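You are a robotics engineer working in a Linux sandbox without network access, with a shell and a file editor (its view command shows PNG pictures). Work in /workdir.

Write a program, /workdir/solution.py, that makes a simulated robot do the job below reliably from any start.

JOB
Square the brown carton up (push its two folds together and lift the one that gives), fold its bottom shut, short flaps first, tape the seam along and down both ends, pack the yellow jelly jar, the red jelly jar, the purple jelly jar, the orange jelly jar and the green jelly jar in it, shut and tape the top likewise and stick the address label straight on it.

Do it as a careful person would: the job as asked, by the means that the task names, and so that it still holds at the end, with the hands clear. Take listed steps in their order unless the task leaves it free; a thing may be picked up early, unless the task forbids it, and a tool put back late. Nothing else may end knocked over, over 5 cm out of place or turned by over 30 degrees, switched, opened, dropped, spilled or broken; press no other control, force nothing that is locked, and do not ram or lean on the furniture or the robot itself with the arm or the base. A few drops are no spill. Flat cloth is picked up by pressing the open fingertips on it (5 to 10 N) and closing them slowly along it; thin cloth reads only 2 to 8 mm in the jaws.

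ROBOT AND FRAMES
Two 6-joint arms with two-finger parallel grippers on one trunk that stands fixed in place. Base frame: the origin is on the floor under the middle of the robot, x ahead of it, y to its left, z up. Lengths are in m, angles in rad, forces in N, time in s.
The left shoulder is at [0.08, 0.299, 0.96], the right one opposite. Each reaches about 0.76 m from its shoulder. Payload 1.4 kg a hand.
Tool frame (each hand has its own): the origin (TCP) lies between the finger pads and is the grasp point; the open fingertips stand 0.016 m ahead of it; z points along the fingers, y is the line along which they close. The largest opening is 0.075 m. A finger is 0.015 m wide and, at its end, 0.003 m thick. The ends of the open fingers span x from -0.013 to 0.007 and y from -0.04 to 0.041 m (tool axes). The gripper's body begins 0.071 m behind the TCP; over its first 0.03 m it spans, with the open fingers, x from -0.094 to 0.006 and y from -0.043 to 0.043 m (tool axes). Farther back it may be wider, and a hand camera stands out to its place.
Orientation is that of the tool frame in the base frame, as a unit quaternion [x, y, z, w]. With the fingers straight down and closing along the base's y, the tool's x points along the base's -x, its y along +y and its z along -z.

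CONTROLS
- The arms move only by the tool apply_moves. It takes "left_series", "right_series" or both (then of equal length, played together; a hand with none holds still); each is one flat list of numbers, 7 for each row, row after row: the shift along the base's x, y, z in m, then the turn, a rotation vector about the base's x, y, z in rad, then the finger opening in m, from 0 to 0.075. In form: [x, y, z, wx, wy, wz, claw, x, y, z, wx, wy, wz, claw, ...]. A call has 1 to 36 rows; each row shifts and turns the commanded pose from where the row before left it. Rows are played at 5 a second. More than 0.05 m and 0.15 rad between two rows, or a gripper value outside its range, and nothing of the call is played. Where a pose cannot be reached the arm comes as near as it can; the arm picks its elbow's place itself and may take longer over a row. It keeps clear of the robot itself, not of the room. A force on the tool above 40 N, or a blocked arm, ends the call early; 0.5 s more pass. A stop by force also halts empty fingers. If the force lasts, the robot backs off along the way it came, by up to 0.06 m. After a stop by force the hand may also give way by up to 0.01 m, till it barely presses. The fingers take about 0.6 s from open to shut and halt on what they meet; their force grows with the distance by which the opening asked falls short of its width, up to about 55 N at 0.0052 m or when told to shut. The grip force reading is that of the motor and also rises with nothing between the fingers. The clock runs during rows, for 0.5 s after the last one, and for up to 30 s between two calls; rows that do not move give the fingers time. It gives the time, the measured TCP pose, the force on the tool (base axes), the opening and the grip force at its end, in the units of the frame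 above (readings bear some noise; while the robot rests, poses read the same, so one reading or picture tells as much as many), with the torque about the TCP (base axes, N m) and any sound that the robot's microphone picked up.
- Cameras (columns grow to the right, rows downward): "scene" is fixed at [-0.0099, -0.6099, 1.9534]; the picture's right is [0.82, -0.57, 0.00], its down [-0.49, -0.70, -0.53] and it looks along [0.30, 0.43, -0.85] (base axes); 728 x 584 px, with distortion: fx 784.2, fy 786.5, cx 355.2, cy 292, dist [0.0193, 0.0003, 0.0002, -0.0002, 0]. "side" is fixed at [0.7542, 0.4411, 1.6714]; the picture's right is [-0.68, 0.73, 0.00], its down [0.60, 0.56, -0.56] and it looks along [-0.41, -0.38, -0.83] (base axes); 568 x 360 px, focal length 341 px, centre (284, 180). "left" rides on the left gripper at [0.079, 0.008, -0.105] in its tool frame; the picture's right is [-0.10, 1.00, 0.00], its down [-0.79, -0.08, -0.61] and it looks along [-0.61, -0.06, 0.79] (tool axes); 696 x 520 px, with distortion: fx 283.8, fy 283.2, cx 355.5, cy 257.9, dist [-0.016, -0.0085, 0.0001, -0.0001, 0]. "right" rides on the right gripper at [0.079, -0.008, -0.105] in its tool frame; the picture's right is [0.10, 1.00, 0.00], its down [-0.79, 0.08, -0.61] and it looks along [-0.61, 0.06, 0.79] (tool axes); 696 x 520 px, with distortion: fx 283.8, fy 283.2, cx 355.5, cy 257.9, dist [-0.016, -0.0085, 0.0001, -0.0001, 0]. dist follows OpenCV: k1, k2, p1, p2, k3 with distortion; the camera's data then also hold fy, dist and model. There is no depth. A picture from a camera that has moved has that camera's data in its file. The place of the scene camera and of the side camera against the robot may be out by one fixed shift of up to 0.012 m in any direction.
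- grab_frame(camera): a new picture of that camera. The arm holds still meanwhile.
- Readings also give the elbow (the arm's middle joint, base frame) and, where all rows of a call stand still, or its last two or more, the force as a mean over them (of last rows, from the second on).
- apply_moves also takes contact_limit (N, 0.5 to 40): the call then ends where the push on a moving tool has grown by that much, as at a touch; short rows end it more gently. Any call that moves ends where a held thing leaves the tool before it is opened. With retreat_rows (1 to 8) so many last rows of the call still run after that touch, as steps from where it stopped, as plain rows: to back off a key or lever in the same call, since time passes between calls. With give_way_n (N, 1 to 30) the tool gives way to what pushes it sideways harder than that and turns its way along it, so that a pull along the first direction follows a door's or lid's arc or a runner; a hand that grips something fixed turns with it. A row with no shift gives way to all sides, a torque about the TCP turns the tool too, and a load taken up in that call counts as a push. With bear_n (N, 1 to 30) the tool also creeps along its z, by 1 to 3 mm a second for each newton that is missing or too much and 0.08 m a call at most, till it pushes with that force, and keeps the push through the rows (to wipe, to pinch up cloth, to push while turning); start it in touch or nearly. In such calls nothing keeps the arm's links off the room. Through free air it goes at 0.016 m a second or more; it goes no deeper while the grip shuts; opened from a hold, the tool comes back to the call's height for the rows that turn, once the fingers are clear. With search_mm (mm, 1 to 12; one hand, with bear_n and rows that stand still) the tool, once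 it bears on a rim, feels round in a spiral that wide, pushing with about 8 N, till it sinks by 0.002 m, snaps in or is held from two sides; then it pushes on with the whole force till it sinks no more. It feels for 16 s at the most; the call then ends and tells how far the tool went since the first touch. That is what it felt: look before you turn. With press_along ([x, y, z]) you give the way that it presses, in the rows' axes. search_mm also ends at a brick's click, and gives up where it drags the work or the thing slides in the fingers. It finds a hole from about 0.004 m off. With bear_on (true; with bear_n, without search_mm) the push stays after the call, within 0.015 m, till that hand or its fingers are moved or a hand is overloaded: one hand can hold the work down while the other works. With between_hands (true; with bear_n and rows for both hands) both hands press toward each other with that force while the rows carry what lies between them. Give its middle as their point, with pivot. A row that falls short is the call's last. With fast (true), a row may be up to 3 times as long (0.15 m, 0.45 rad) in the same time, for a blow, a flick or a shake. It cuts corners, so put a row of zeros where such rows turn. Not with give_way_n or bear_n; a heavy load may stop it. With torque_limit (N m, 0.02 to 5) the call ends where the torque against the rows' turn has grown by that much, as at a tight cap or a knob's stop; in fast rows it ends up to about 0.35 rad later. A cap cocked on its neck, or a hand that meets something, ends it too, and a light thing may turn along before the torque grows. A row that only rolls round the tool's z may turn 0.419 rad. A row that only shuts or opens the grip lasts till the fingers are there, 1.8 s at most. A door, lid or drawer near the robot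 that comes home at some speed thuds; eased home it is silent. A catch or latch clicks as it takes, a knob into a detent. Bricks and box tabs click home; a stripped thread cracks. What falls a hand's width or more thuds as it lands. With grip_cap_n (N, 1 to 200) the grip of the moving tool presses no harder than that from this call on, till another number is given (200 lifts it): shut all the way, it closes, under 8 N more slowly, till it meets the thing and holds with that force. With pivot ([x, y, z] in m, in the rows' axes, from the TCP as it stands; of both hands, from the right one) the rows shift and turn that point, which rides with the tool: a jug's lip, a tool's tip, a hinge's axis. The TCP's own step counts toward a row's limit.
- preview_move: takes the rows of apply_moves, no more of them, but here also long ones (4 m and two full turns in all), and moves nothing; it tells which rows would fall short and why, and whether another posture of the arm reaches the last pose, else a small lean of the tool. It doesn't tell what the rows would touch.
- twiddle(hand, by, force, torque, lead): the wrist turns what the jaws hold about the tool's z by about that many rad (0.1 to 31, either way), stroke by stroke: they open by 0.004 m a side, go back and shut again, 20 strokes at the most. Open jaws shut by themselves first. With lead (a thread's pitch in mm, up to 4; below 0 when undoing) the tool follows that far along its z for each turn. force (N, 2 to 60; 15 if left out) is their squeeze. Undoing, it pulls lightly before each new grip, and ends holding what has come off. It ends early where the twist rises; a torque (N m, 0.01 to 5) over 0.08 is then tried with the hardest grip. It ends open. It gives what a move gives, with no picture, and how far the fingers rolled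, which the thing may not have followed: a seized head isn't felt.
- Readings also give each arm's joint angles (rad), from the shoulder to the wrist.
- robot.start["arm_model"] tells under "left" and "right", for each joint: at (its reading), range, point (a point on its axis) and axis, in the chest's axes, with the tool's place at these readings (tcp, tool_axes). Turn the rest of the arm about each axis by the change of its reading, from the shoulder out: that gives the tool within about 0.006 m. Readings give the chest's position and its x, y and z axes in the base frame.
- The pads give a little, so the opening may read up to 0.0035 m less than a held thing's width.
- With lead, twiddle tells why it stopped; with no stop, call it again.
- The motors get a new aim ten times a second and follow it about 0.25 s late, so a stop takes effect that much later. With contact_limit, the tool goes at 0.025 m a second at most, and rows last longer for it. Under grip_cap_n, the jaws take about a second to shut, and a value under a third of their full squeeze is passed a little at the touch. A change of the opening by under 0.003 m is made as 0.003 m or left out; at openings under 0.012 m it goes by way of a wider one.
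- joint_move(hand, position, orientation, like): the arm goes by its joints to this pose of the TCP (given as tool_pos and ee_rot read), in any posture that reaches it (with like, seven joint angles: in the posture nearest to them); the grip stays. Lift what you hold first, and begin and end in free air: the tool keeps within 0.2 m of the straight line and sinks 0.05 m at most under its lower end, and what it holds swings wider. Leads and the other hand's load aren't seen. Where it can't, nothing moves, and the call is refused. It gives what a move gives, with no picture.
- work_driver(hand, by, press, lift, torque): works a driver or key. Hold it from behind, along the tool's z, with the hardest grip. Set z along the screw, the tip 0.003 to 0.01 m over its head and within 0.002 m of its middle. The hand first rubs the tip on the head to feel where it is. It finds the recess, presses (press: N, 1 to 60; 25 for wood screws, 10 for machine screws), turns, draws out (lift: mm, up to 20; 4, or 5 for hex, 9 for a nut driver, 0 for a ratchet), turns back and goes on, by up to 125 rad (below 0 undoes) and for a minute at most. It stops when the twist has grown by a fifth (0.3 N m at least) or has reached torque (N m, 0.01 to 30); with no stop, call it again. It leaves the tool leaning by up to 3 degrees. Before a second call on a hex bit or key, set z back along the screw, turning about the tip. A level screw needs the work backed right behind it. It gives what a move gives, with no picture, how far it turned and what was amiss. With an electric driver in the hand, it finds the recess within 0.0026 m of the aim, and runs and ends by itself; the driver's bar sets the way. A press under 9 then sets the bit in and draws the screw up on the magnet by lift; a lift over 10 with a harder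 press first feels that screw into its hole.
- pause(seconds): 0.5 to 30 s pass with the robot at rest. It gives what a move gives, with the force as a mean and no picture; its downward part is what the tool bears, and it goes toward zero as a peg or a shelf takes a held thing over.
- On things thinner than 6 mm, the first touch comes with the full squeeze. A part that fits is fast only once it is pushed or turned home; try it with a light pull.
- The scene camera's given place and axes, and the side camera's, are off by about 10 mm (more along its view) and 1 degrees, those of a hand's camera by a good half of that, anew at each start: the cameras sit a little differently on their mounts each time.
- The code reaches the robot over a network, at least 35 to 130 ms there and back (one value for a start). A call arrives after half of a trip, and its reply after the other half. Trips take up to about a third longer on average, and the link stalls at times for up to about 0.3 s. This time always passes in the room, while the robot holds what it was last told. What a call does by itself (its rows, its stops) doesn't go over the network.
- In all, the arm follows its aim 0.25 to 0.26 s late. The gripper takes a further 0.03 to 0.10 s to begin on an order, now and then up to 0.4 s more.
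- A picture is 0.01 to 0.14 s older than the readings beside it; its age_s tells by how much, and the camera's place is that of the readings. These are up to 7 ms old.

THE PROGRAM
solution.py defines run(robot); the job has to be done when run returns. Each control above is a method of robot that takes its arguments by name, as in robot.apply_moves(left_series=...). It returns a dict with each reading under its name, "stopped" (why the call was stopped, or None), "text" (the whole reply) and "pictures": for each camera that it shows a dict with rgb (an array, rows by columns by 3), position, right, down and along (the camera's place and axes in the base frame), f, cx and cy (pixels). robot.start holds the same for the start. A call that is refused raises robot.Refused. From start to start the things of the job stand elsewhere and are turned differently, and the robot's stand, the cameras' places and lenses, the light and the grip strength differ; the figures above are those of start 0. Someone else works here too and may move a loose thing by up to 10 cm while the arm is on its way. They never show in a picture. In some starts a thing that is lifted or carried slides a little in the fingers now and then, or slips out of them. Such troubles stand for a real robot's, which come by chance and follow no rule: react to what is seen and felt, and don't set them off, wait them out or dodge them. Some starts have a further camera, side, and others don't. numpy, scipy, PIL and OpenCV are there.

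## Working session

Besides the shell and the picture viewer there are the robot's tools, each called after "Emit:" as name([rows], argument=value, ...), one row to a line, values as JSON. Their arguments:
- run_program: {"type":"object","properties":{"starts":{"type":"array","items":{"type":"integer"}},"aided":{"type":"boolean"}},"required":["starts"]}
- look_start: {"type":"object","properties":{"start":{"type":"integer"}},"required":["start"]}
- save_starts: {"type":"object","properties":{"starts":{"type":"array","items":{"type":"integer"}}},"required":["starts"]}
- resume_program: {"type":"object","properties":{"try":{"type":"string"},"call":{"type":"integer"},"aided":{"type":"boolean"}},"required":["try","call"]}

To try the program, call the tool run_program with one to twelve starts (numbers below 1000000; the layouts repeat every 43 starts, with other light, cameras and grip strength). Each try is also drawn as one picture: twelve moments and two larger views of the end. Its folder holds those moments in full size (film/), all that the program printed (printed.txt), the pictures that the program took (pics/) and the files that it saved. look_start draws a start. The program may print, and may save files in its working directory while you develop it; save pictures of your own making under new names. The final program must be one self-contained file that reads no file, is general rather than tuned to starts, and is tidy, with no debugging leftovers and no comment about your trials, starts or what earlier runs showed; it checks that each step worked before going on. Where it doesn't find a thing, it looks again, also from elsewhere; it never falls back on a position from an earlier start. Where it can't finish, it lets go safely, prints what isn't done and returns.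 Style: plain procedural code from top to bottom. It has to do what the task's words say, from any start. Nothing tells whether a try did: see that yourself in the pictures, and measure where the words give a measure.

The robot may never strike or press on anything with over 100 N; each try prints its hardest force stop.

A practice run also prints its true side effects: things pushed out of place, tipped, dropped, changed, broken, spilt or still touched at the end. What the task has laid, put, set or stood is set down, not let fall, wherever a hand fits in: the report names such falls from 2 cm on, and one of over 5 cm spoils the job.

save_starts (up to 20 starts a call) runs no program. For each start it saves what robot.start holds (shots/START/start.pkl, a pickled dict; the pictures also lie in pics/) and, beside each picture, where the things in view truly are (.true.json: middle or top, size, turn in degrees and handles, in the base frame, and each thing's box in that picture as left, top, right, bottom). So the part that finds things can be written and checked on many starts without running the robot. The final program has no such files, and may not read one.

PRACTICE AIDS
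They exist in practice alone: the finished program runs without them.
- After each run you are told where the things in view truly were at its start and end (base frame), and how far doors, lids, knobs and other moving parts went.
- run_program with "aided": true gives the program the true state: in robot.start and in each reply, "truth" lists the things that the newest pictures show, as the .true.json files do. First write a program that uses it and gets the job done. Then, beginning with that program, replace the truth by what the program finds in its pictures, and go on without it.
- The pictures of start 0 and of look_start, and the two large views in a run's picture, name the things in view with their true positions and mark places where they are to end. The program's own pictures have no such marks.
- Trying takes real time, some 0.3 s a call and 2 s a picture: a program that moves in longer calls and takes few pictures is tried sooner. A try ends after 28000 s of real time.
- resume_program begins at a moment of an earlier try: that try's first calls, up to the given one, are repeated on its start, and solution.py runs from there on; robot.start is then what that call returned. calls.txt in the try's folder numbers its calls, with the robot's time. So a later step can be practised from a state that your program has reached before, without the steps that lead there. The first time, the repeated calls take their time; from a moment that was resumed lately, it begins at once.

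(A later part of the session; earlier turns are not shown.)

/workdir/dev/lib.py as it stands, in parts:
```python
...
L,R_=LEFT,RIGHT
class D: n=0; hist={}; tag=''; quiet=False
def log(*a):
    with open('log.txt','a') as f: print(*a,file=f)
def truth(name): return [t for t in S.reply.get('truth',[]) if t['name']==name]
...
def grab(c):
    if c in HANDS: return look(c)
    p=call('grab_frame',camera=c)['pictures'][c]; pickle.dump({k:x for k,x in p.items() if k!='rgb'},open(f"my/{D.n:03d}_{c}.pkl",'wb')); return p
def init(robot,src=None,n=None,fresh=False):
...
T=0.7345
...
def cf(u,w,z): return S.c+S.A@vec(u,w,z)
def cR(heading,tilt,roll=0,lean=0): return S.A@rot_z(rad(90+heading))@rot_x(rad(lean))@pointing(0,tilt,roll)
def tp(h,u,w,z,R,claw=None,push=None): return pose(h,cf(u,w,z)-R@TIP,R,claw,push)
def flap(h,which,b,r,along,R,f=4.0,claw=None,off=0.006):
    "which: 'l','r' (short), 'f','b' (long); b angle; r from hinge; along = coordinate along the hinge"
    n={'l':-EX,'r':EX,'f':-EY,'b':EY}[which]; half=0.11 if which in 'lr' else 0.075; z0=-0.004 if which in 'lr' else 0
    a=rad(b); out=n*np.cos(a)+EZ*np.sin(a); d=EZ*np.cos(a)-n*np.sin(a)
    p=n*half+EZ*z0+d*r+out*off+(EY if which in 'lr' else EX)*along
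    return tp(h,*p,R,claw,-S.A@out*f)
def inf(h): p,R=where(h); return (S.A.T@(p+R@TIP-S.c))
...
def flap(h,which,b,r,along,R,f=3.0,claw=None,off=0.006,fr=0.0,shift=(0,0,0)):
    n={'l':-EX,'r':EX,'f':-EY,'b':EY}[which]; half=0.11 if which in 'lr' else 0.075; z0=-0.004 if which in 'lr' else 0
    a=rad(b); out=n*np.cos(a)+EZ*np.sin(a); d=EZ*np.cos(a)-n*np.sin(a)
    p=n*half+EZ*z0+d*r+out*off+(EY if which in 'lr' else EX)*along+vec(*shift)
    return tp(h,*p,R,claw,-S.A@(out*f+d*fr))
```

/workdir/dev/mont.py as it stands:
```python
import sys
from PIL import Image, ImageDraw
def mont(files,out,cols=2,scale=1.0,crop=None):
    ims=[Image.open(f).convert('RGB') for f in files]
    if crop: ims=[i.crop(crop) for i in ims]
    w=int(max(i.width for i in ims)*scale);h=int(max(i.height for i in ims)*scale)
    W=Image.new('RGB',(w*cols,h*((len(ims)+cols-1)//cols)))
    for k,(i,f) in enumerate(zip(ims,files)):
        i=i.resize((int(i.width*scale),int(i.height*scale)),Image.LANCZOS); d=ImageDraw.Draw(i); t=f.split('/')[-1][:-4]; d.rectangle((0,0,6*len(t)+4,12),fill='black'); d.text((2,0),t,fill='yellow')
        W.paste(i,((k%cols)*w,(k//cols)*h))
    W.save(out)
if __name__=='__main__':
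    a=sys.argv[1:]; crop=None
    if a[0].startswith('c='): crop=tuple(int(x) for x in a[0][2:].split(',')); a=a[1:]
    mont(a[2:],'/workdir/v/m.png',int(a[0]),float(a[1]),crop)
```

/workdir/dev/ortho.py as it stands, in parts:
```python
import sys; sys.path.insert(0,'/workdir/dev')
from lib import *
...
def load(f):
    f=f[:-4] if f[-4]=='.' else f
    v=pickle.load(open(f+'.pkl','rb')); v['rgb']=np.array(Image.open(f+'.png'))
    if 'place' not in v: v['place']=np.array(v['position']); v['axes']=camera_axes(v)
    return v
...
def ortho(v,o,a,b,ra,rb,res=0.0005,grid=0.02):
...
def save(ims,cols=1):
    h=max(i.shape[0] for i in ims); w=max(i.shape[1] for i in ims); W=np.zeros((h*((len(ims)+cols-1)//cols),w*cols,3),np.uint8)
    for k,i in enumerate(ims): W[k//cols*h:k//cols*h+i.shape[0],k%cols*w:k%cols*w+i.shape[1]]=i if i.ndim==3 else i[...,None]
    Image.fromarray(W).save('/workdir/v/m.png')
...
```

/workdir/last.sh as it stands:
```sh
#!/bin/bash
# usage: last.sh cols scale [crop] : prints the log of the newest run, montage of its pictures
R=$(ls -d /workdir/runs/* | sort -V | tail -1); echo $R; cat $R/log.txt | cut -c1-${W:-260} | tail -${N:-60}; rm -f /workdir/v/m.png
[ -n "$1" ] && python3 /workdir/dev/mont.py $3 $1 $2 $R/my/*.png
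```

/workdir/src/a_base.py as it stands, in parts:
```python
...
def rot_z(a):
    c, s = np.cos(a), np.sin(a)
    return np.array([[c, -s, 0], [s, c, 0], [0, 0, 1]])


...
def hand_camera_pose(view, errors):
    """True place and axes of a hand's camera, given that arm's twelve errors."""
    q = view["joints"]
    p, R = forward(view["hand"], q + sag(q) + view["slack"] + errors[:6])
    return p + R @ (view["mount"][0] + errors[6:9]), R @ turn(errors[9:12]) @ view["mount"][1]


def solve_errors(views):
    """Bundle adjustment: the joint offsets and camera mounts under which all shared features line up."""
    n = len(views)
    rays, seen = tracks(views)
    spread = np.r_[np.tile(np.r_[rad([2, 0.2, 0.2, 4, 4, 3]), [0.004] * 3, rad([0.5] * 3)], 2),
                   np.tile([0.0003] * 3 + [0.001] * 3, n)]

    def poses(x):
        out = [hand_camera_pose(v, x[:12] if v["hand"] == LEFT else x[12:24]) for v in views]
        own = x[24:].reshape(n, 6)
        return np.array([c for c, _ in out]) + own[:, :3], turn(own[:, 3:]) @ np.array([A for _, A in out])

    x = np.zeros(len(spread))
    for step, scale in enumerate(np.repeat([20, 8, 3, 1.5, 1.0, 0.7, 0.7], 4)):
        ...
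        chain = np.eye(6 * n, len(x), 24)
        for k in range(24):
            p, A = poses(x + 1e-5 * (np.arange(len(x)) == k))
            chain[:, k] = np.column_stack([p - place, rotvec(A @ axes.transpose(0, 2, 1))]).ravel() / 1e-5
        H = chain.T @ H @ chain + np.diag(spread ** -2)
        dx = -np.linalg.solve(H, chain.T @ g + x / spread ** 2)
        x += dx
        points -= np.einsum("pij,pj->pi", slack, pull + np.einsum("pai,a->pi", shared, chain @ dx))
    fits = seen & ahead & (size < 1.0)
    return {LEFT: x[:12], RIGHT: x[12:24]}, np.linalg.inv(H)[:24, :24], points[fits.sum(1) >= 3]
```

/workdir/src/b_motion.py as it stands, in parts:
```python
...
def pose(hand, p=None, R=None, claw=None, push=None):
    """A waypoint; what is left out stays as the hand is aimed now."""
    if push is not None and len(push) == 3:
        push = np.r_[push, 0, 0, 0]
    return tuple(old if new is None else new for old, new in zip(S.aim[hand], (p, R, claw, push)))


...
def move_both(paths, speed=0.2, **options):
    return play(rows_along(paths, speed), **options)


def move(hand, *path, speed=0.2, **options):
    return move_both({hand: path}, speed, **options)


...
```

Emit:
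run_program(starts=[17], aided=true)

```text
start 17: the program ran to its end; ended at 96 s after 50 calls; force stops 0; side effects: none; picture: runs/041_start17/film.png
truly, at the start (base frame, m): brown carton middle [0.445, 0.085, 0.742], turned -90.0 degrees; jelly jar middle [0.331, 0.439, 0.772], turned 65.0 degrees; brown carton inside top [0.4, 0.085, 0.818], turned -90.0 degrees; jelly jar middle [0.409, 0.342, 0.772], turned -115.0 degrees; jelly jar middle [0.426, 0.441, 0.772], turned -154.0 degrees; jelly jar middle [0.51, -0.43, 0.772], turned -110.0 degrees; jelly jar middle [0.369, -0.496, 0.772], turned 27.0 degrees; address label middle [0.54, 0.305, 0.815], turned -90.0 degrees; red tape gun middle [0.489, -0.303, 0.769], turned 5.0 degrees; parcel twine middle [0.61, -0.49, 0.778], turned -90.0 degrees; brown carton right bottom flap middle [0.36, -0.1, 0.744], turned to -0.0 degrees (shut 90.0, open 0.0); gift tag box middle [0.57, 0.535, 0.755], turned -82.0 degrees; brown carton right wall middle [0.445, -0.1, 0.744], turned to 2.0 degrees (shut 90.0, open 0.0); brown carton back bottom flap middle [0.356, -0.065, 0.751], turned to 0.0 degrees (shut 90.0, open 0.0); brown carton back wall middle [0.445, -0.065, 0.751], turned to 178.0 degrees (shut 90.0, open 0.0); label feeder middle [0.566, 0.305, 0.777], turned -90.0 degrees
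truly, at the end (base frame, m): brown carton middle [0.445, 0.085, 0.742], turned -90.0 degrees; jelly jar middle [0.331, 0.439, 0.772], turned 65.0 degrees; brown carton inside top [0.4, 0.085, 0.818], turned -90.0 degrees; jelly jar middle [0.409, 0.342, 0.772], turned -115.0 degrees; jelly jar middle [0.426, 0.441, 0.772], turned -154.0 degrees; jelly jar middle [0.51, -0.43, 0.772], turned -110.0 degrees; jelly jar middle [0.369, -0.496, 0.772], turned 27.0 degrees; address label middle [0.54, 0.305, 0.815], turned -90.0 degrees; brown carton left wall middle [0.445, 0.12, 0.748], turned to 2.0 degrees (shut 90.0, open 0.0); red tape gun middle [0.489, -0.303, 0.769], turned 5.0 degrees; brown carton left top flap middle [0.53, 0.12, 0.748], turned to 0.0 degrees (shut 90.0, open 0.0); brown carton left bottom flap middle [0.36, 0.12, 0.748], turned to 0.0 degrees (shut 90.0, open 0.0); brown carton right wall middle [0.445, -0.1, 0.744], turned to 2.0 degrees (shut 90.0, open 0.0); brown carton right bottom flap middle [0.36, -0.1, 0.744], turned to -0.0 degrees (shut 90.0, open 0.0); brown carton front top flap middle [0.534, 0.085, 0.742], turned to 0.0 degrees (shut 90.0, open 0.0); brown carton front bottom flap middle [0.356, 0.085, 0.742], turned to 0.0 degrees (shut 90.0, open 0.0)
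truly, parts that move: brown carton right bottom flap turns from 90 (shut) to 0 (open) degrees: -0 at the start, -0 to -0 on the way, -0 at the end; brown carton right wall turns from 90 (shut) to 0 (open) degrees: 2 at the start, 2 to 2 on the way, 2 at the end; brown carton back bottom flap turns from 90 (shut) to 0 (open) degrees: 0 at the start, 0 to 0 on the way, 0 at the end; brown carton back wall turns from 90 (shut) to 0 (open) degrees: 178 at the start, 178 to 178 on the way, 178 at the end; brown carton left wall turns from 90 (shut) to 0 (open) degrees: 2 at the start, 2 to 2 on the way, 2 at the end; brown carton left bottom flap turns from 90 (shut) to 0 (open) degrees: 0 at the start, 0 to 0 on the way, 0 at the end; brown carton front bottom flap turns from 90 (shut) to 0 (open) degrees: 0 at the start, 0 to 0 on the way, 0 at the end; brown carton left top flap turns from 90 (shut) to 0 (open) degrees: 0 at the start, 0 to 0 on the way, 0 at the end
```

```bash
cd /workdir; W=90 ./last.sh; cat > dev/resid.py <<'E'
import sys; sys.path.insert(0,'/workdir/dev')
from lib import *
from ortho import *
E_,doubt,pts,views=pickle.load(open('/workdir/cache/28463ddb.pkl','rb')); S.errors=E_
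new=[load(f) for f in sorted(glob.glob('/workdir/runs/041*/my/*.png'))]
src=open('/workdir/src/a_base.py').read(); src=src[src.index('def solve_errors'):]
src=src.replace('[0.0003] * 3 + [0.001] * 3','OWN').replace('    fits = seen','    D.x=x;D.H=H;D.cnt=(seen&ahead&(size<1)).sum(0)\n    fits = seen'); exec(src)
V=views+new
for OWN in ([0.003]*3+[0.01]*3,):
    e,_,_=solve_errors(V)
    print({h:(np.degrees(x[:6]).round(2),(x[6:9]*1000).round(1),np.degrees(x[9:]).round(2)) for h,x in e.items()})
    for v,o,c in zip(V,D.x[24:].reshape(-1,6),D.cnt):
        p,A=hand_camera_pose(v,e[v['hand']]); print(v['hand'][0],v['joints'].round(1),c,(o[:3]*1000).round(1),np.degrees(o[3:]).round(2),'vs cached',((p+o[:3]-v['place'])*1000).round(1))
E
python3 dev/resid.py
```

```text
/workdir/runs/041_start17
/workdir/runs/041_start17 28463ddb
#1 [4] L[0.421 0.203 0.953] e[1 3 3] r0 F[0 0 0] o75 g0 C[0.445 0.085 0.742] y-90 t0 bw:17
#3 [8] R[0.36 -0.052 0.952] e[0 -2 2] r0 F[0 0 1] o75 g0 C[0.445 0.085 0.742] y-90 t0 bb:0
#5 [10] L[0.42 0.201 0.92 ] e[0 1 0] r0 F[2 0 1] o75 g0 C[0.445 0.085 0.742] y-90 t0 bb:0 
#7 [11] R[0.361 -0.05 0.92 ] e[1 0 0] r0 F[2 1 0] o75 g0 C[0.445 0.085 0.742] y-90 t0 bb:0
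#9 [13] L[0.42 0.201 0.92 ] e[0 1 0] r1 F[3 0 0] o75 g0 C[0.445 0.085 0.742] y-90 t0 bb:0 
#11 [15] R[0.362 -0.05 0.921] e[2 0 1] r0 F[2 1 1] o75 g0 bb:0 bt:0 bw:178 fb:0 ft:0 lb:0 
#13 [19] L[0.361 0.1 0.921] e[1 0 1] r1 F[1 0 0] o75 g0 bb:0 bt:0 bw:178 fb:0 ft:0 lb:0 lt
#15 [22] R[0.361 -0.1 0.919] e[1 0 -1] r1 F[2 1 0] o75 g0 bb:0 bt:0 bw:178 fb:0 ft:0 lb:0 
#17 [25] L[0.399 0.097 0.901] e[-1 -3 1] r0 F[-1 -1 2] o75 g0 bb:0 bt:0 bw:178 fb:0 ft:0 l
#19 [28] R[0.4 -0.098 0.901] e[0 2 1] r0 F[0 1 2] o75 g0 C[0.445 0.085 0.742] y-90 t0 bb:0
#22 [38] L[0.448 0.119 0.879] e[-2 -1 -1] r1 F[-1 0 0] o75 g0 C[0.445 0.085 0.742] y-90 t0
#25 [47] R[0.448 -0.119 0.88 ] e[-2 1 0] r1 F[-1 0 0] o75 g0 C[0.445 0.085 0.742] y-90 t0 
#27 [49] L[0.496 0.118 0.946] e[-4 -2 -4] r1 F[0 0 -1] o75 g0 C[0.445 0.085 0.742] y-90 t0
#29 [51] R[0.498 -0.118 0.945] e[-2 2 -5] r1 F[-1 0 -1] o75 g0 C[0.445 0.085 0.742] y-90 t
#31 [56] L[0.52 0.122 0.882] e[0 2 2] r1 F[-4 2 -1] o75 g0 C[0.445 0.085 0.742] y-90 t0 bt
#33 [62] R[0.52 -0.122 0.881] e[0 -2 1] r1 F[-3 -1 -1] o75 g0 C[0.445 0.085 0.742] y-90 t0
#35 [66] L[0.42 0.297 0.949] e[0 -3 -1] r1 F[1 -1 1] o75 g0 C[0.445 0.085 0.742] y-90 t0 b
#37 [70] R[0.422 -0.298 0.95 ] e[2 2 0] r0 F[2 1 0] o75 g0 C[0.445 0.085 0.742] y-90 t0 fb
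#39 [74] L[0.42 0.299 1.046] e[0 -1 -4] r1 F[0 0 -1] o75 g0 C[0.445 0.085 0.742] y-90 t0 b
#41 [79] R[0.42 -0.299 1.047] e[0 1 -3] r1 F[0 0 -2] o75 g0 fb:0 ft:0 lb:0 lt:0 lw:2 rb:-0
#43 [83] L[0.42 0.123 1.077] e[0 3 -3] r1 F[-2 1 -2] o75 g0 bb:0 bw:178 fb:0 ft:0 lb:0 lt:
#45 [87] R[0.42 -0.124 1.077] e[0 -4 -3] r1 F[-1 -1 -1] o75 g0 bb:0 bt:0 bw:178 fb:0 ft:0 
#47 [91] L[0.449 0.2 0.862] e[-1 0 2] r0 F[-4 1 -1] o75 g0 bb:0 bt:0 bw:178 fb:0 ft:0 lb:0
#49 [96] R[0.45 -0.201 0.861] e[0 -1 1] r1 F[-4 -1 -1] o75 g0 C[0.445 0.085 0.742] y-90 t0
{'left': (array([ 1.31,  0.02,  0.01, -0.78,  2.06,  1.54]), array([-2. ,  1. ,  2.7]), array([ 0.24, -0.03,  0.  ])), 'right': (array([ 1.62, -0.02, -0.07, -5.67,  1.42, -3.53]), array([ 2. , -3.2, -1.1]), array([-0.04, -0.16,  0.  ]))}
l [0.8 0.1 1.8 1.3 0.  0.8] 13 [ 0.3  0.2 -1.1] [-0.12 -0.06 -0.04] vs cached [-1.4  0.7 -0. ]
r [-0.4  0.1  1.8  1.3 -0.  -0.4] 114 [ 0.8 -0.5  0.3] [-0.03  0.05  0.08] vs cached [0.9 1.  2.1]
l [ 0.6  0.2  1.5  1.5  0.  -0.5] 76 [-1.7 -0.6  0.8] [ 0.1  -0.04  0.14] vs cached [-2.1 -0.5  2. ]
r [-0.6  0.2  1.5  1.5 -0.   0.5] 11 [ 0.6 -0.6 -0.5] [ 0.14  0.15 -0.18] vs cached [1.6 0.7 0.6]
l [ 0.7 -0.2  2.1  0.8 -0.3  0.3] 143 [-0.3 -0.4 -0. ] [0.08 0.04 0.06] vs cached [-1.9 -0.1  0.6]
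r [-0.7 -0.2  2.2  0.8  0.3 -0.3] 222 [0.3 0.  0.3] [-0.23  0.05  0.  ] vs cached [-0.   1.1  1.8]
l [ 0.3  0.1  1.6  1.  -0.4 -0.7] 269 [-0.4  0.2  1. ] [ 0.07 -0.03  0.05] vs cached [-1.3  0.7  1.8]
r [-0.3  0.1  1.6  1.   0.4  0.7] 253 [-0.3  0.   0.1] [-0.11 -0.14 -0.06] vs cached [-0.4  1.6  1.6]
l [ 0.3  0.   2.2  0.7 -0.8 -0.9] 278 [-0.  -0.3 -0.2] [ 0.03 -0.12  0.03] vs cached [-0.4  0.5  1. ]
r [-0.3  0.   2.2  0.7  0.8  0.9] 334 [-0.7  0.5 -0.6] [ 0.02 -0.22 -0.03] vs cached [-0.7  1.1  0.5]
l [-0.1  0.4  1.5  1.2 -0.6 -0.8] 101 [-0.3 -0.2  0.2] [ 0.03 -0.05  0.04] vs cached [-0.2  0.9  1.5]
r [0.1 0.4 1.5 1.2 0.6 0.8] 171 [-0.7  0.5  0.5] [ 0.11  0.03 -0.09] vs cached [-0.9  1.8  1.7]
l [-0.3  0.4  1.2  1.2 -0.1  1.3] 192 [ 1.3 -1.5 -0.1] [-0.12  0.06 -0.27] vs cached [1.2 1.2 0.9]
r [ 0.3  0.4  1.2  1.2  0.1 -1.3] 140 [0.6 1.3 0.7] [0.16 0.01 0.2 ] vs cached [-1.   2.1  3. ]
l [-0.1 -0.2  2.2  0.6 -0.1  1.2] 269 [-0.3 -0.4 -0. ] [0.07 0.06 0.04] vs cached [-0.8  1.8  0.8]
r [ 0.1 -0.2  2.2  0.6  0.2 -1.2] 193 [ 0.  -0.6 -0.4] [ 0.15 -0.08 -0.05] vs cached [-1.4 -0.3  1.4]
l [-1.2 -0.5  2.6  0.8  0.9  0.5] 305 [-0.3 -0.4 -0.6] [-0.08 -0.02 -0.08] vs cached [-1.1  0.6  0.3]
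r [ 1.2 -0.5  2.6  0.8 -0.9 -0.5] 251 [0.8 0.6 2.5] [-1.03  0.03  0.55] vs cached [-1.4  0.7  2.9]
l [-0.4  0.   1.6  1.4  0.2 -0.1] 86 [-0.4 -0.2  0.4] [-0.1  -0.    0.02] vs cached [-1.1  0.5  1.4]
r [ 0.4  0.   1.6  1.4 -0.2  0.1] 174 [-0.   0.2  1.4] [ 0.22  0.08 -0.1 ] vs cached [-1.   1.7  2.6]
l [-0.3  0.   2.   0.5 -0.  -0. ] 288 [-0.2 -0.1  0.3] [-0.04  0.08  0.01] vs cached [-1.   1.2  0.7]
r [ 0.7  0.1  1.9  0.6 -0.   0.1] 189 [-0.4  0.6  0.4] [ 0.14  0.06 -0.04] vs cached [-2.2  1.7  1.7]
l [-0.3 -0.1  2.3  0.1 -0.  -0. ] 293 [-0.2  0.  -0.3] [-0.01  0.06  0.02] vs cached [-0.9  1.3 -0.1]
r [ 0.7  0.   2.2  0.2 -0.   0.1] 225 [-0.3  0.4  0.3] [ 0.15  0.1  -0.09] vs cached [-2.1  1.4  1.5]
l [-0.3 -0.2  2.5 -0.2 -0.  -0. ] 241 [-0.1 -0.1 -0.4] [-0.01  0.03  0.07] vs cached [-0.8  1.1 -0.5]
r [ 0.7 -0.1  2.5 -0.2 -0.   0.1] 232 [ 0.1  0.3 -0.2] [ 0.2   0.06 -0.1 ] vs cached [-1.9  1.2  0.9]
l [-0.8 -0.2  2.6 -0.3  0.1  0.9] 252 [ 0.3 -0.  -0.4] [0.01 0.01 0.06] vs cached [ 0.5  2.1 -0.1]
r [ 0.7 -0.2  2.6 -0.2 -0.2 -0.9] 248 [-0.5  0.3 -0.6] [ 0.2   0.03 -0.16] vs cached [-2.7  0.2  0.2]
l [-0.7  0.2  2.7 -0.9  0.1  1.6] 144 [ 0.2 -0.  -0.1] [-0.02 -0.02  0.11] vs cached [0.7 2.3 0.6]
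r [ 0.7  0.2  2.7 -0.8 -0.2 -1.6] 227 [ 0.2 -0.  -0.7] [ 0.17 -0.07 -0.18] vs cached [-2.1 -0.7  0.1]
l [-0.3  0.2  2.5 -0.5 -0.2 -1.5] 238 [ 0.5 -0.4 -0.7] [ 0.02 -0.03 -0.02] vs cached [ 0.6 -0.   0.1]
r [ 0.3  0.2  2.5 -0.4  0.1  1.5] 275 [-0.5  0.8 -0.6] [ 0.01 -0.18 -0.15] vs cached [-1.2  2.1  1.2]
l [-0.3  0.2  2.3 -0.4 -0.2 -1.7] 265 [ 1.2 -0.2 -0.8] [ 0.03  0.01 -0.03] vs cached [1.3 0.5 0.1]
r [ 0.2  0.2  2.3 -0.3  0.1  1.7] 256 [-0.2  0.2  0.1] [ 0.   -0.1  -0.07] vs cached [-1.1  1.5  2.2]
l [-0.4  0.7  1.2  0.9 -0.  -0. ] 109 [ 1.9 -0.6 -0.5] [-0.04  0.07  0.01] vs cached [1.5 1.2 0.1]
r [ 0.3  0.7  1.2  0.9 -0.   0.1] 116 [-0.2  1.  -0.2] [ 0.01  0.05 -0.13] vs cached [-1.4  3.2  1.5]
l [-0.2 -0.3  2.7 -0.3  0.1  1.4] 327 [-0.2  0.3 -0.1] [0.03 0.02 0.06] vs cached [-1.1  2.4  0.7]
r [ 0.2 -0.3  2.7 -0.2 -0.2 -1.4] 309 [ 0.4 -0.3 -1.3] [ 0.1  -0.09 -0.15] vs cached [-1.8  0.3 -0.4]
l [-0.  -0.5  2.4  0.  -0.  -0. ] 271 [-0.6  0.4  0.1] [ 0.05 -0.01  0.01] vs cached [-1.6  1.3 -0.1]
r [-0.  -0.5  2.4  0.1 -0.   0.1] 359 [-0.1 -0.3 -0.1] [-0.03 -0.11 -0.18] vs cached [-1.2  1.5  0.6]
l [-0.3 -0.3  2.2 -0.1 -0.8  0.8] 104 [-0.7  1.2  0. ] [ 0.08 -0.04  0.12] vs cached [-0.4  3.8 -0.2]
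r [ 0.2 -0.3  2.3  0.   0.7 -0.7] 178 [ 1.1 -0.1  0.3] [ 0.07 -0.21 -0.19] vs cached [-0.5 -0.2  0.7]
l [-0.3  0.7  1.3  1.1 -0.  -0. ] 107 [ 0.5 -0.7  0.2] [-0.09  0.08 -0.04] vs cached [0.1 0.8 1.1]
r [ 0.2  0.7  1.3  1.2 -0.   0.1] 27 [-1.4 -0.4  0.8] [0.17 0.23 0.05] vs cached [-1.9  1.8  2.4]
```

```bash
cd /workdir; cat > /tmp/p.py <<'E'
import sys; sys.path.insert(0,'/workdir/dev')
from lib import *
from ortho import *
ims=[]
for f in ('004_right','016_right','032_left','034_right'):
    v=load(glob.glob('/workdir/runs/041*/my/'+f+'.png')[0])
    ims.append(ortho(v,(0,0,T+0.009),-EY,-EX,(-0.24,0.22),(-0.62,-0.28),res=0.0005,grid=0.02))
save(ims,2)
E
python3 /tmp/p.py
```

```text
(no output)
```

View /workdir/v/m.png

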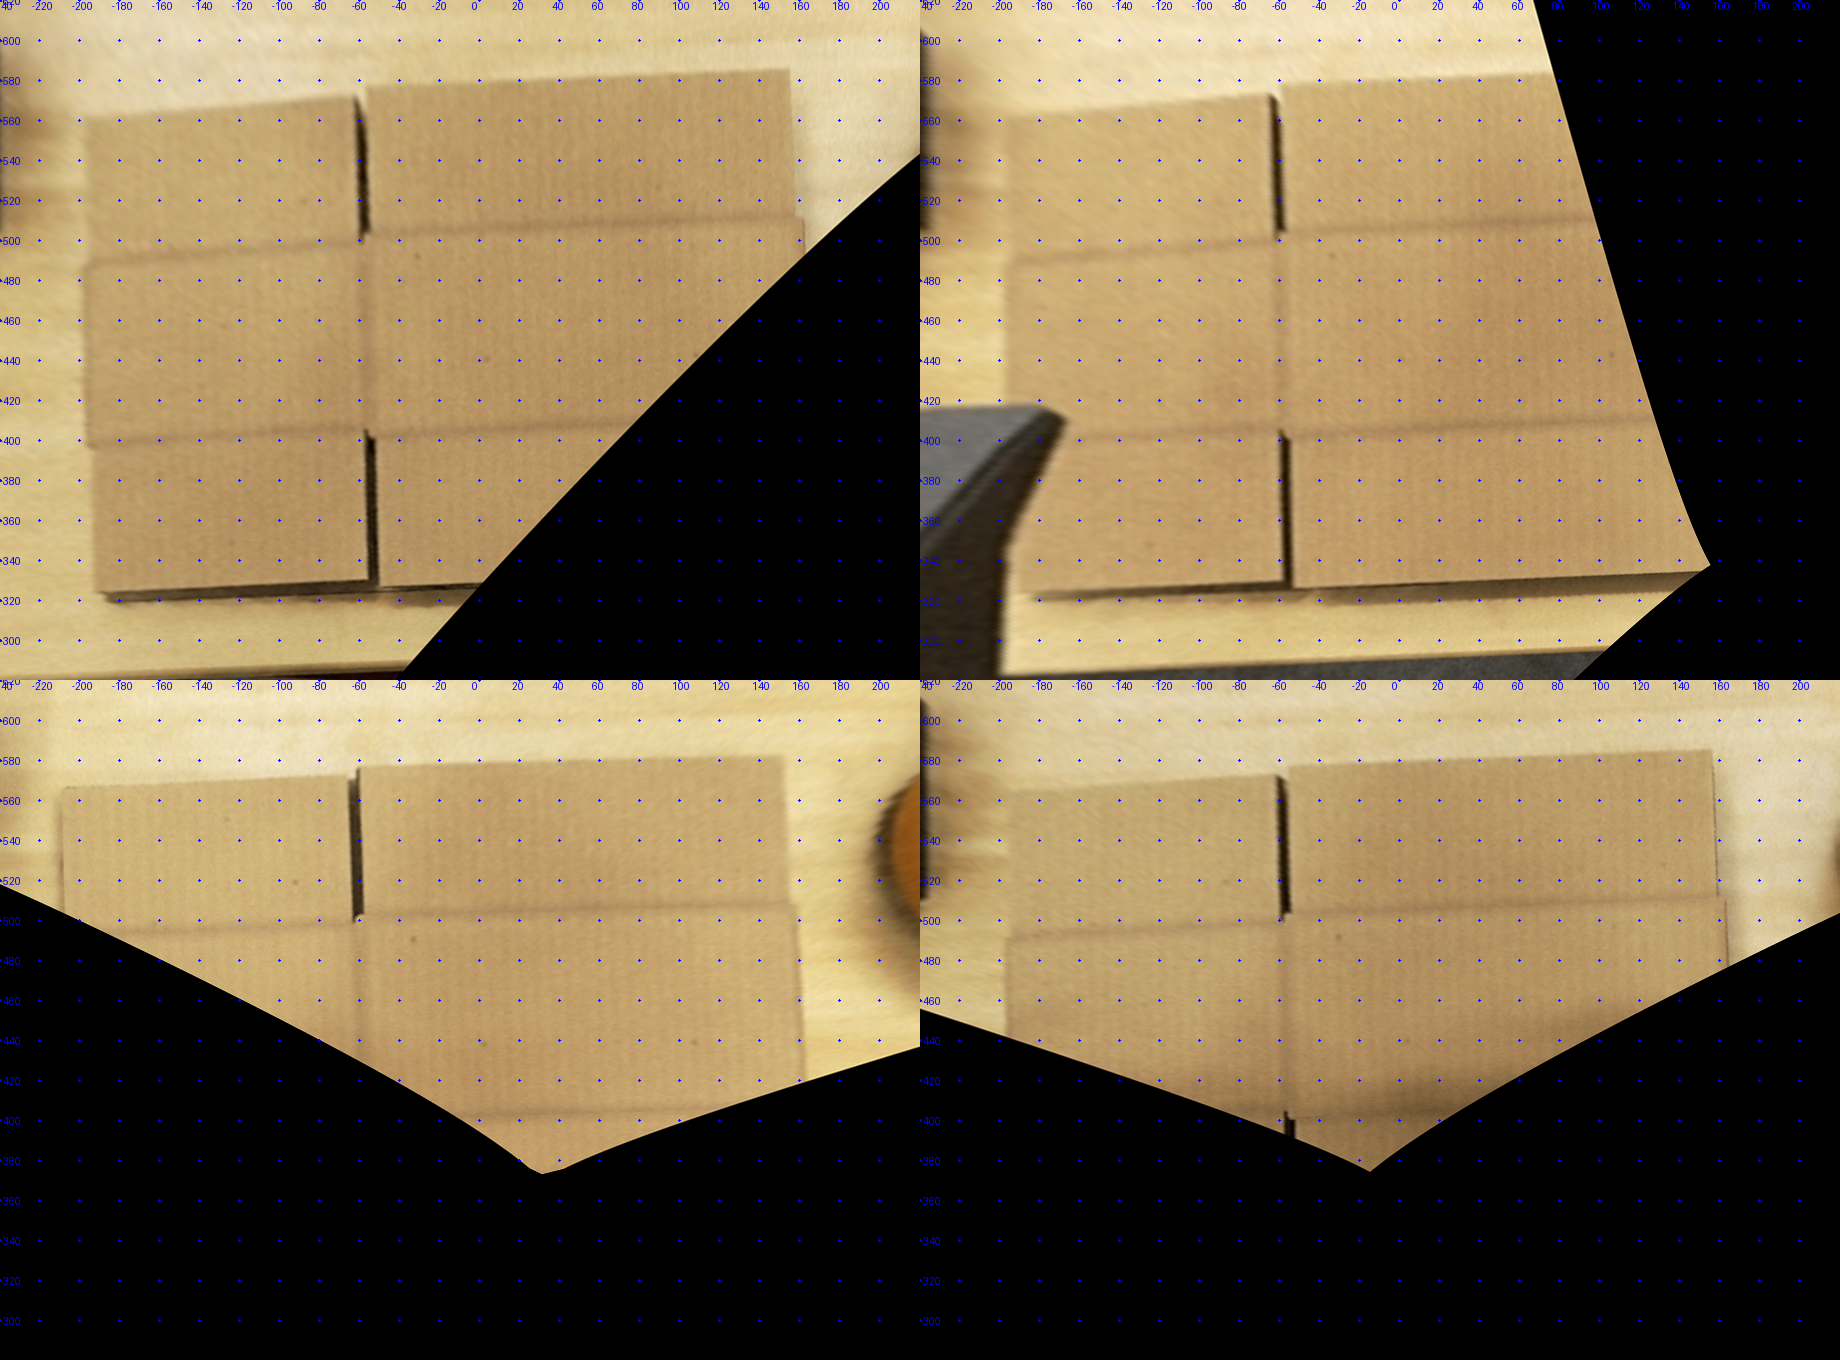

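```bash
cd /workdir
cat >> dev/lib.py <<'E'
def t2m(p): return rot_z(rad(2.1))@vec(*p)+vec(0.0095,-0.002,-0.0055)
def retruth():
    t=truth('brown carton')[0]; A=rot_z(rad(t['yaw']+2.1)); c=t2m(t['centre'])+A@vec(0.003,0.0768,0); log('  frame',S.A.T@(c-S.c)*[1,1,0],t['yaw']); S.c=vec(c[0],c[1],S.c[2]); S.A=A
E
sed -n 60,66p runs/039*/calls.txt | cut -c1-300
python3 - <<'E'
import pickle
f=open('/workdir/runs/039_start17/replies.pkl','rb')
try:
    while 1:
        n,c,r=pickle.load(f)
        if n in(57,62): print(n,r['text'][:700],c['right'][0])
except EOFError: pass
E
cat > solution.py <<'E'
import sys; sys.path.insert(0,'/workdir/dev')
from lib import *
@main
def run(robot):
    init(robot,'038',55)
    retruth()
    Q=cR(90,55,0); R=cR(0,25,0)
    move(R_,flap(R_,'r',55,0.04,0,Q,f=0,off=0.015),flap(R_,'r',55,0.028,0,Q,f=0,off=0.012),flap(R_,'r',80,0.028,0,Q,f=4),flap(R_,'r',100,0.028,0,Q,f=7),speed=0.03); log(inf(R_))
    move(L,flap(L,'l',50,0.04,0,R,f=0,off=0.02),tp(L,-0.085,-0.015,0.06,R),speed=0.05)
    retruth()
    sh=(0.039,0,0)
    move(L,flap(L,'l',45,0.068,-0.015,R,f=0,off=0.02,claw=0.075,shift=sh),speed=0.05)
    for b in (70,97): move(L,flap(L,'l',b-15,0.068,-0.015,R,f=1,shift=sh),flap(L,'l',b,0.07,-0.015,R,f=2,shift=sh),speed=0.04); log(inf(L))
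    move(L,tp(L,0,-0.015,-0.012,R,push=-5*EZ))
    move(R_,tp(R_,0.10,0,0.02,Q,push=0*EZ),tp(R_,0.13,0,0.04,Q),speed=0.05); log(inf(L)); grab('side'); grab(R_)
    retruth()
    move(R_,tp(R_,0.14,0.02,0.09,Q),tp(R_,0.14,0.115,0.09,Q),tp(R_,0.09,0.115,0.07,Q),flap(R_,'b',-8,0.055,0.09,Q,f=0,off=0.02),speed=0.1)
    for b,o in ((10,0.014),(25,0.01),(50,0.006),(80,0.006)): move(R_,flap(R_,'b',b-8,0.055,0.09,Q,f=3,fr=3*np.cos(rad(b)),off=o),flap(R_,'b',b,0.055,0.09,Q,f=4,fr=3*np.cos(rad(b)),off=o),speed=0.04); log(inf(R_))
    grab('side')
E
```

```text
60 100.8 s apply_moves
61 101.8 s apply_moves
62 104.3 s apply_moves
63 104.4 s grab_frame
64 104.8 s grab_frame
65 109.1 s apply_moves
66 110.3 s apply_moves
57 time_s: 95.6
left_tool_pos: [0.4398, 0.1093, 0.959]
left_ee_rot: [0.319, 0.933, -0.078, 0.144]
left_ft_force: [4.6, -1.8, 1.0]
left_torque: [-0.01, -0.08, -0.03]
left_opening: 0.0
left_gripper_force: 43.6
left_joint angles: [0.438, 0.476, 0.0, 1.309, 1.049, 1.447, -0.202]
left_elbow: [0.188, 0.24, 1.195]
right_tool_pos: [0.3572, -0.0636, 0.9077]
right_ee_rot: [-0.343, 0.827, 0.201, 0.398]
right_ft_force: [-3.8, -2.5, 10.6]
right_torque: [0.16, -0.14, 0.02]
right_opening: 0.0
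right_gripper_force: 43.4
right_joint angles: [0.586, -0.054, 0.0, 2.429, -0.14, 1.353, -0.093]
right_elbow: [0.0648, -0.2968, 1.224]
left joints allow a turn about the tool's z of: [1.92, -2.269]
chest position: [-0.000 [ 0.31883541 -0.09052814  0.85358067]
62 time_s: 104.3
left_tool_pos: [0.411, 0.048, 0.9344]
left_ee_rot: [0.314, 0.92, -0.088, 0.216]
left_ft_force: [1.9, 3.0, 12.0]
left_torque: [-0.27, 0.51, -0.16]
left_opening: 0.0736
left_gripper_force: 0.0
left_joint angles: [0.607, 0.363, 0.0, 1.599, 0.712, 1.522, -0.038]
left_elbow: [0.154, 0.235, 1.2071]
right_tool_pos: [0.2873, -0.1296, 0.9002]
right_ee_rot: [-0.337, 0.876, 0.179, 0.296]
right_ft_force: [2.1, 1.9, 0.4]
right_torque: [0.02, -0.11, 0.02]
right_opening: 0.0
right_gripper_force: 43.6
right_joint angles: [0.515, -0.319, 0.0, 2.527, 0.267, 1.316, -0.131]
right_elbow: [0.005, -0.3309, 1.2111]
right joints allow a turn about the tool's z of: [2.269, -1.92]
chest position: [-0.000 [ 0.2860124  -0.12958587  0.8987377 ]
```

Emit:
resume_program(try="runs/038_start17", call=55, aided=true)

```text
start 17: the program ran to its end; ended at 114 s after 15 calls; force stops 0; side effects: pc carton left bottom is still touched; pc carton back bottom is still touched; pc carton right bottom is still touched; picture: runs/042_start17/film.png
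truly, at the start (base frame, m): brown carton middle [0.445, 0.085, 0.742], turned -90.0 degrees; jelly jar middle [0.331, 0.439, 0.772], turned 65.0 degrees; brown carton inside top [0.4, 0.085, 0.818], turned -90.0 degrees; jelly jar middle [0.409, 0.342, 0.772], turned -115.0 degrees; jelly jar middle [0.426, 0.441, 0.772], turned -154.0 degrees; jelly jar middle [0.51, -0.43, 0.772], turned -110.0 degrees; jelly jar middle [0.369, -0.496, 0.772], turned 27.0 degrees; address label middle [0.54, 0.305, 0.815], turned -90.0 degrees; red tape gun middle [0.489, -0.303, 0.769], turned 5.0 degrees; parcel twine middle [0.61, -0.49, 0.778], turned -90.0 degrees; brown carton right bottom flap middle [0.36, -0.1, 0.744], turned to -0.0 degrees (shut 90.0, open 0.0); gift tag box middle [0.57, 0.535, 0.755], turned -82.0 degrees; brown carton right wall middle [0.445, -0.1, 0.744], turned to 2.0 degrees (shut 90.0, open 0.0); brown carton back bottom flap middle [0.356, -0.065, 0.751], turned to 0.0 degrees (shut 90.0, open 0.0); brown carton back wall middle [0.445, -0.065, 0.751], turned to 178.0 degrees (shut 90.0, open 0.0); label feeder middle [0.566, 0.305, 0.777], turned -90.0 degrees
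truly, at the end (base frame, m): brown carton middle [0.35, 0.093, 0.865], turned -131.0 degrees; jelly jar middle [0.331, 0.439, 0.772], turned 65.0 degrees; brown carton inside top [0.408, 0.043, 0.911], turned -131.0 degrees; jelly jar middle [0.409, 0.342, 0.772], turned -115.0 degrees; jelly jar middle [0.426, 0.441, 0.772], turned -154.0 degrees; jelly jar middle [0.51, -0.43, 0.772], turned -110.0 degrees; jelly jar middle [0.369, -0.496, 0.772], turned 27.0 degrees; address label middle [0.54, 0.305, 0.815], turned -90.0 degrees; brown carton left bottom flap middle [0.456, 0.1, 0.902], turned to 106.9 degrees (shut 90.0, open 0.0); brown carton front bottom flap middle [0.349, 0.094, 0.954], turned to -1.4 degrees (shut 90.0, open 0.0); brown carton right bottom flap middle [0.359, -0.013, 0.909], turned to 95.9 degrees (shut 90.0, open 0.0); brown carton back bottom flap middle [0.458, -0.001, 0.954], turned to 14.8 degrees (shut 90.0, open 0.0); brown carton back wall middle [0.465, -0.008, 0.866], turned to 90.7 degrees (shut 90.0, open 0.0); brown carton left wall middle [0.481, 0.127, 0.866], turned to 89.3 degrees (shut 90.0, open 0.0); brown carton right wall middle [0.335, -0.042, 0.866], turned to 89.3 degrees (shut 90.0, open 0.0); brown carton front top flap middle [0.355, 0.088, 0.777], turned to 10.2 degrees (shut 90.0, open 0.0)
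truly, parts that move: brown carton right bottom flap turns from 90 (shut) to 0 (open) degrees: -0 at the start, -0 to 101.1 on the way, 95.9 at the end; brown carton right wall turns from 90 (shut) to 0 (open) degrees: 2 at the start, 2 to 89.3 on the way, 89.3 at the end; brown carton back bottom flap turns from 90 (shut) to 0 (open) degrees: 0 at the start, -4.2 to 14.8 on the way, 14.8 at the end; brown carton back wall turns from 90 (shut) to 0 (open) degrees: 178 at the start, 90.7 to 178 on the way, 90.7 at the end; brown carton left bottom flap turns from 90 (shut) to 0 (open) degrees: 103.5 at the start, 61.8 to 106.9 on the way, 106.9 at the end; brown carton front bottom flap turns from 90 (shut) to 0 (open) degrees: -1.4 at the start, -1.4 to -1.4 on the way, -1.4 at the end; brown carton left top flap turns from 90 (shut) to 0 (open) degrees: -1.3 at the start, -1.3 to -1.3 on the way, -1.3 at the end; brown carton right top flap turns from 90 (shut) to 0 (open) degrees: 1.3 at the start, 1.3 to 1.3 on the way, 1.3 at the end
```

```bash
cd /workdir; ./last.sh 3 0.8
```

```text
/workdir/runs/042_start17
  frame [-0.013 -0.003 -0.   ] -128.0
#56 [93] R[0.374 -0.032 0.92 ] e[-2 0 2] r0 F[2 1 8] o0 g43 C[0.364 0.081 0.866] y-128 t90 bb:-4 bw:93 fb:-1 lb:104 lt:-1 rb:95 rt:1 rw:87
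[ 0.083 -0.001 -0.001]
#57 [96] L[0.448 0.132 0.953] e[-15 6 -33] r7 F[1 0 0] o0 g43 C[0.363 0.081 0.866] y-128 t90 bb:-4 bw:93 fb:-1 lb:62 lt:-1 rb:96 rt:1 rw:87
  frame [ 0.001 -0.001 -0.   ] -128.0
#58 [98] L[0.435 0.088 0.981] e[1 0 -3] r1 F[1 0 -1] o75 g0 C[0.364 0.081 0.866] y-128 t90 bb:-4 bw:93 fb:-1 ft:2 lb:62 rb:96 rt:1 rw:87
#59 [100] L[0.416 0.066 0.946] e[-1 2 -5] r1 F[2 0 1] o75 g0 C[0.364 0.081 0.866] y-128 t90 bb:-4 bw:93 fb:-1 ft:2 lb:73 rb:96 rt:1 rw:87
[-0.009 -0.017  0.02 ]
#60 [101] L[0.415 0.063 0.919] e[2 5 0] r1 F[2 -2 2] o75 g0 C[0.364 0.081 0.866] y-128 t90 bb:-4 bw:93 fb:-1 ft:1 lb:95 rb:101 rt:1 rw:87
[-0.006 -0.016 -0.007]
#61 [102] L[0.414 0.063 0.909] e[2 5 -5] r2 F[3 -2 4] o75 g0 C[0.364 0.081 0.866] y-128 t90 bb:-4 bw:93 fb:-1 ft:1 lb:104 rb:101 rt:1 rw:87
#62 [104] R[0.318 -0.091 0.917] e[-28 -20 -44] r11 F[0 1 -1] o0 g43 C[0.364 0.081 0.866] y-128 t90 bb:-4 bw:93 fb:-1 ft:1 lb:105 rb:99 rt:1 rw:87
[-0.006 -0.018 -0.019]
  frame [-0.001  0.001 -0.   ] -128.0
#65 [109] R[0.453 -0.098 0.97 ] e[-1 0 -3] r1 F[0 0 0] o0 g43 C[0.364 0.081 0.866] y-128 t90 bb:-4 bt:0 bw:93 fb:-1 ft:1 lb:105 rb:99 rw:87
#66 [110] R[0.424 -0.089 0.963] e[-10 -3 -15] r4 F[3 -2 3] o0 g43 C[0.359 0.085 0.866] y-129 t90 bb:6 bt:-0 bw:93 fb:-1 ft:4 lb:106 rb:98 rw:87
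[0.099 0.072 0.041]
#67 [111] R[0.417 -0.085 0.963] e[-3 -10 -12] r3 F[3 -5 5] o0 g43 C[0.356 0.088 0.866] y-130 t90 bb:8 bt:-0 bw:93 fb:-1 ft:5 lb:106 rb:98 rw:87
[0.101 0.065 0.041]
#68 [113] R[0.412 -0.079 0.958] e[12 -18 -2] r5 F[3 -4 6] o0 g43 C[0.353 0.09 0.866] y-130 t90 bb:12 bt:-1 bw:92 fb:-1 ft:8 lb:107 rb:98 rw:88
[0.098 0.059 0.037]
#69 [114] R[0.412 -0.071 0.949] e[24 -19 13] r7 F[4 -7 8] o0 g43 C[0.35 0.093 0.865] y-131 t90 bb:15 bt:-1 bw:91 fb:-1 ft:10 lb:107 rb:96 rw:89
[0.092 0.054 0.029]
```

View /workdir/v/m.png

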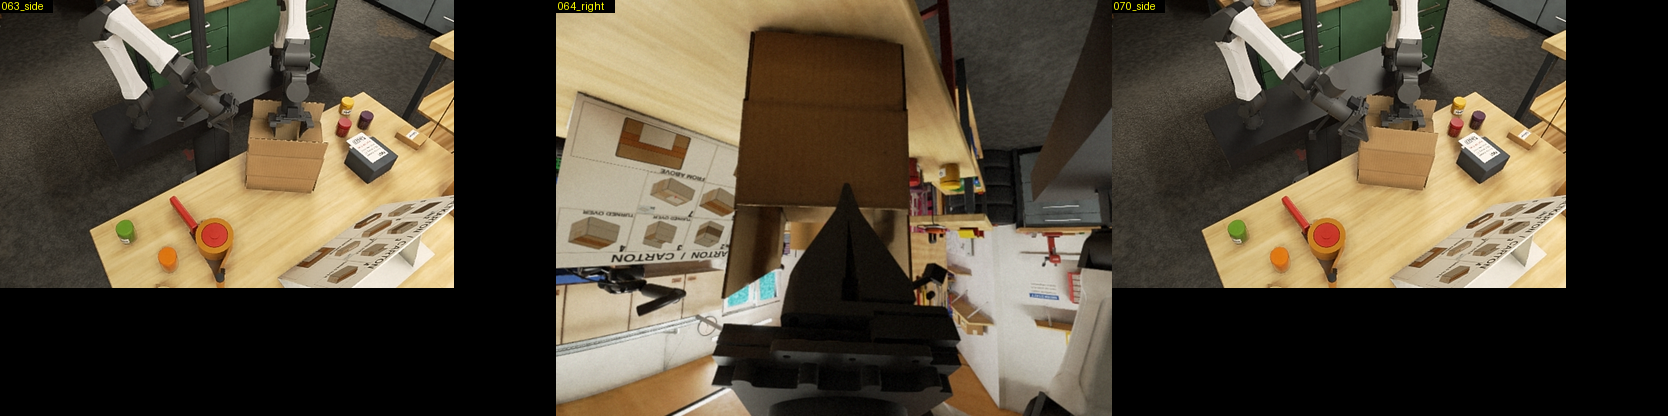

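```bash
cd /workdir; cat >> dev/lib.py <<'E'
def tp(h,u,w,z,R,claw=None,push=NO_PUSH): return pose(h,cf(u,w,z)-R@TIP,R,claw,push)
def cv(*a): return S.A@vec(*a)
def both(): log('   L',inf(L),'R',inf(R_))
E
cat > solution.py <<'E'
import sys; sys.path.insert(0,'/workdir/dev')
from lib import *
@main
def run(robot):
    init(robot,'042',56)
    Q=cR(90,55,0); R=cR(0,25,0); W=-0.028
    move(L,flap(L,'l',50,0.04,0,R,f=0,off=0.02),tp(L,-0.085,-0.015,0.06,R),speed=0.05)
    sh=(0.039,0,0)
    move(L,flap(L,'l',45,0.068,W,R,f=0,off=0.02,claw=0.075,shift=sh),speed=0.05)
    for b in (70,90): move(L,flap(L,'l',b-15,0.068,W,R,f=1,shift=sh),flap(L,'l',b,0.07,W,R,f=2,shift=sh),speed=0.04)
    move(L,tp(L,0,W,-0.005,R,push=-4*EZ))
    move(R_,tp(R_,0.10,0,0.02,Q),tp(R_,0.13,0,0.04,Q),speed=0.05); both()
    retruth(); U=0.075
    move(R_,tp(R_,0.14,0.02,0.09,Q),tp(R_,0.14,0.12,0.09,Q),tp(R_,U,0.115,0.07,Q),flap(R_,'b',-8,0.06,U,Q,f=0,off=0.02),speed=0.1)
    for b,o in ((10,0.012),(25,0.009),(40,0.006),(55,0.006)):
        move_both({R_:[flap(R_,'b',a,0.062,U,Q,f=3.5,fr=1.5,off=o) for a in (b-8,b)],L:[tp(L,0,W,-0.005,R,push=cv(0,2.5*np.cos(rad(b)),-4))]},speed=0.04); both()
    grab('side')
    move_both({R_:[flap(R_,'b',a,0.06,U,Q,f=4,fr=4*np.cos(rad(a))) for a in (58,75,90)],L:[tp(L,0,W,0.01,R),tp(L,0,W-0.02,0.05,R),tp(L,0,W-0.04,0.10,R)]},speed=0.04); both()
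    grab('side')
E
```

```text
(no output)
```

Emit:
resume_program(try="runs/042_start17", call=56, aided=true)

```text
start 17: the program ran to its end; ended at 117 s after 14 calls; force stops 0; side effects: pc carton back bottom is still touched; picture: runs/043_start17/film.png
truly, at the start (base frame, m): brown carton middle [0.445, 0.085, 0.742], turned -90.0 degrees; jelly jar middle [0.331, 0.439, 0.772], turned 65.0 degrees; brown carton inside top [0.4, 0.085, 0.818], turned -90.0 degrees; jelly jar middle [0.409, 0.342, 0.772], turned -115.0 degrees; jelly jar middle [0.426, 0.441, 0.772], turned -154.0 degrees; jelly jar middle [0.51, -0.43, 0.772], turned -110.0 degrees; jelly jar middle [0.369, -0.496, 0.772], turned 27.0 degrees; address label middle [0.54, 0.305, 0.815], turned -90.0 degrees; red tape gun middle [0.489, -0.303, 0.769], turned 5.0 degrees; parcel twine middle [0.61, -0.49, 0.778], turned -90.0 degrees; brown carton right bottom flap middle [0.36, -0.1, 0.744], turned to -0.0 degrees (shut 90.0, open 0.0); gift tag box middle [0.57, 0.535, 0.755], turned -82.0 degrees; brown carton right wall middle [0.445, -0.1, 0.744], turned to 2.0 degrees (shut 90.0, open 0.0); brown carton back bottom flap middle [0.356, -0.065, 0.751], turned to 0.0 degrees (shut 90.0, open 0.0); brown carton back wall middle [0.445, -0.065, 0.751], turned to 178.0 degrees (shut 90.0, open 0.0); label feeder middle [0.566, 0.305, 0.777], turned -90.0 degrees
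truly, at the end (base frame, m): brown carton middle [0.35, 0.123, 0.866], turned -150.0 degrees; jelly jar middle [0.331, 0.439, 0.772], turned 65.0 degrees; jelly jar middle [0.409, 0.342, 0.772], turned -115.0 degrees; jelly jar middle [0.426, 0.441, 0.772], turned -154.0 degrees; jelly jar middle [0.51, -0.43, 0.772], turned -110.0 degrees; jelly jar middle [0.369, -0.496, 0.772], turned 27.0 degrees; address label middle [0.54, 0.305, 0.815], turned -90.0 degrees; brown carton back bottom flap middle [0.424, -0.007, 0.955], turned to 7.0 degrees (shut 90.0, open 0.0); brown carton front bottom flap middle [0.349, 0.124, 0.955], turned to -1.3 degrees (shut 90.0, open 0.0); brown carton right bottom flap middle [0.321, 0.018, 0.929], turned to 66.3 degrees (shut 90.0, open 0.0); brown carton back wall middle [0.426, -0.011, 0.866], turned to 89.9 degrees (shut 90.0, open 0.0); brown carton right wall middle [0.291, 0.001, 0.866], turned to 90.1 degrees (shut 90.0, open 0.0); brown carton left bottom flap middle [0.454, 0.094, 0.927], turned to 69.2 degrees (shut 90.0, open 0.0); brown carton back top flap middle [0.426, -0.011, 0.778], turned to -0.8 degrees (shut 90.0, open 0.0); brown carton right top flap middle [0.291, 0.002, 0.782], turned to 1.3 degrees (shut 90.0, open 0.0); brown carton left wall middle [0.485, 0.111, 0.866], turned to 90.1 degrees (shut 90.0, open 0.0)
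truly, parts that move: brown carton right bottom flap turns from 90 (shut) to 0 (open) degrees: -0 at the start, -0 to 99.5 on the way, 66.3 at the end; brown carton right wall turns from 90 (shut) to 0 (open) degrees: 2 at the start, 2 to 90.1 on the way, 90.1 at the end; brown carton back bottom flap turns from 90 (shut) to 0 (open) degrees: 0 at the start, -4.2 to 25.7 on the way, 7 at the end; brown carton back wall turns from 90 (shut) to 0 (open) degrees: 178 at the start, 89.9 to 178 on the way, 89.9 at the end; brown carton left bottom flap turns from 90 (shut) to 0 (open) degrees: 103.5 at the start, 61.7 to 103.9 on the way, 69.2 at the end; brown carton front bottom flap turns from 90 (shut) to 0 (open) degrees: -1.4 at the start, -1.4 to -1.3 on the way, -1.3 at the end; brown carton left top flap turns from 90 (shut) to 0 (open) degrees: -1.3 at the start, -1.3 to -1.3 on the way, -1.3 at the end; brown carton right top flap turns from 90 (shut) to 0 (open) degrees: 1.3 at the start, 1.3 to 1.3 on the way, 1.3 at the end
```

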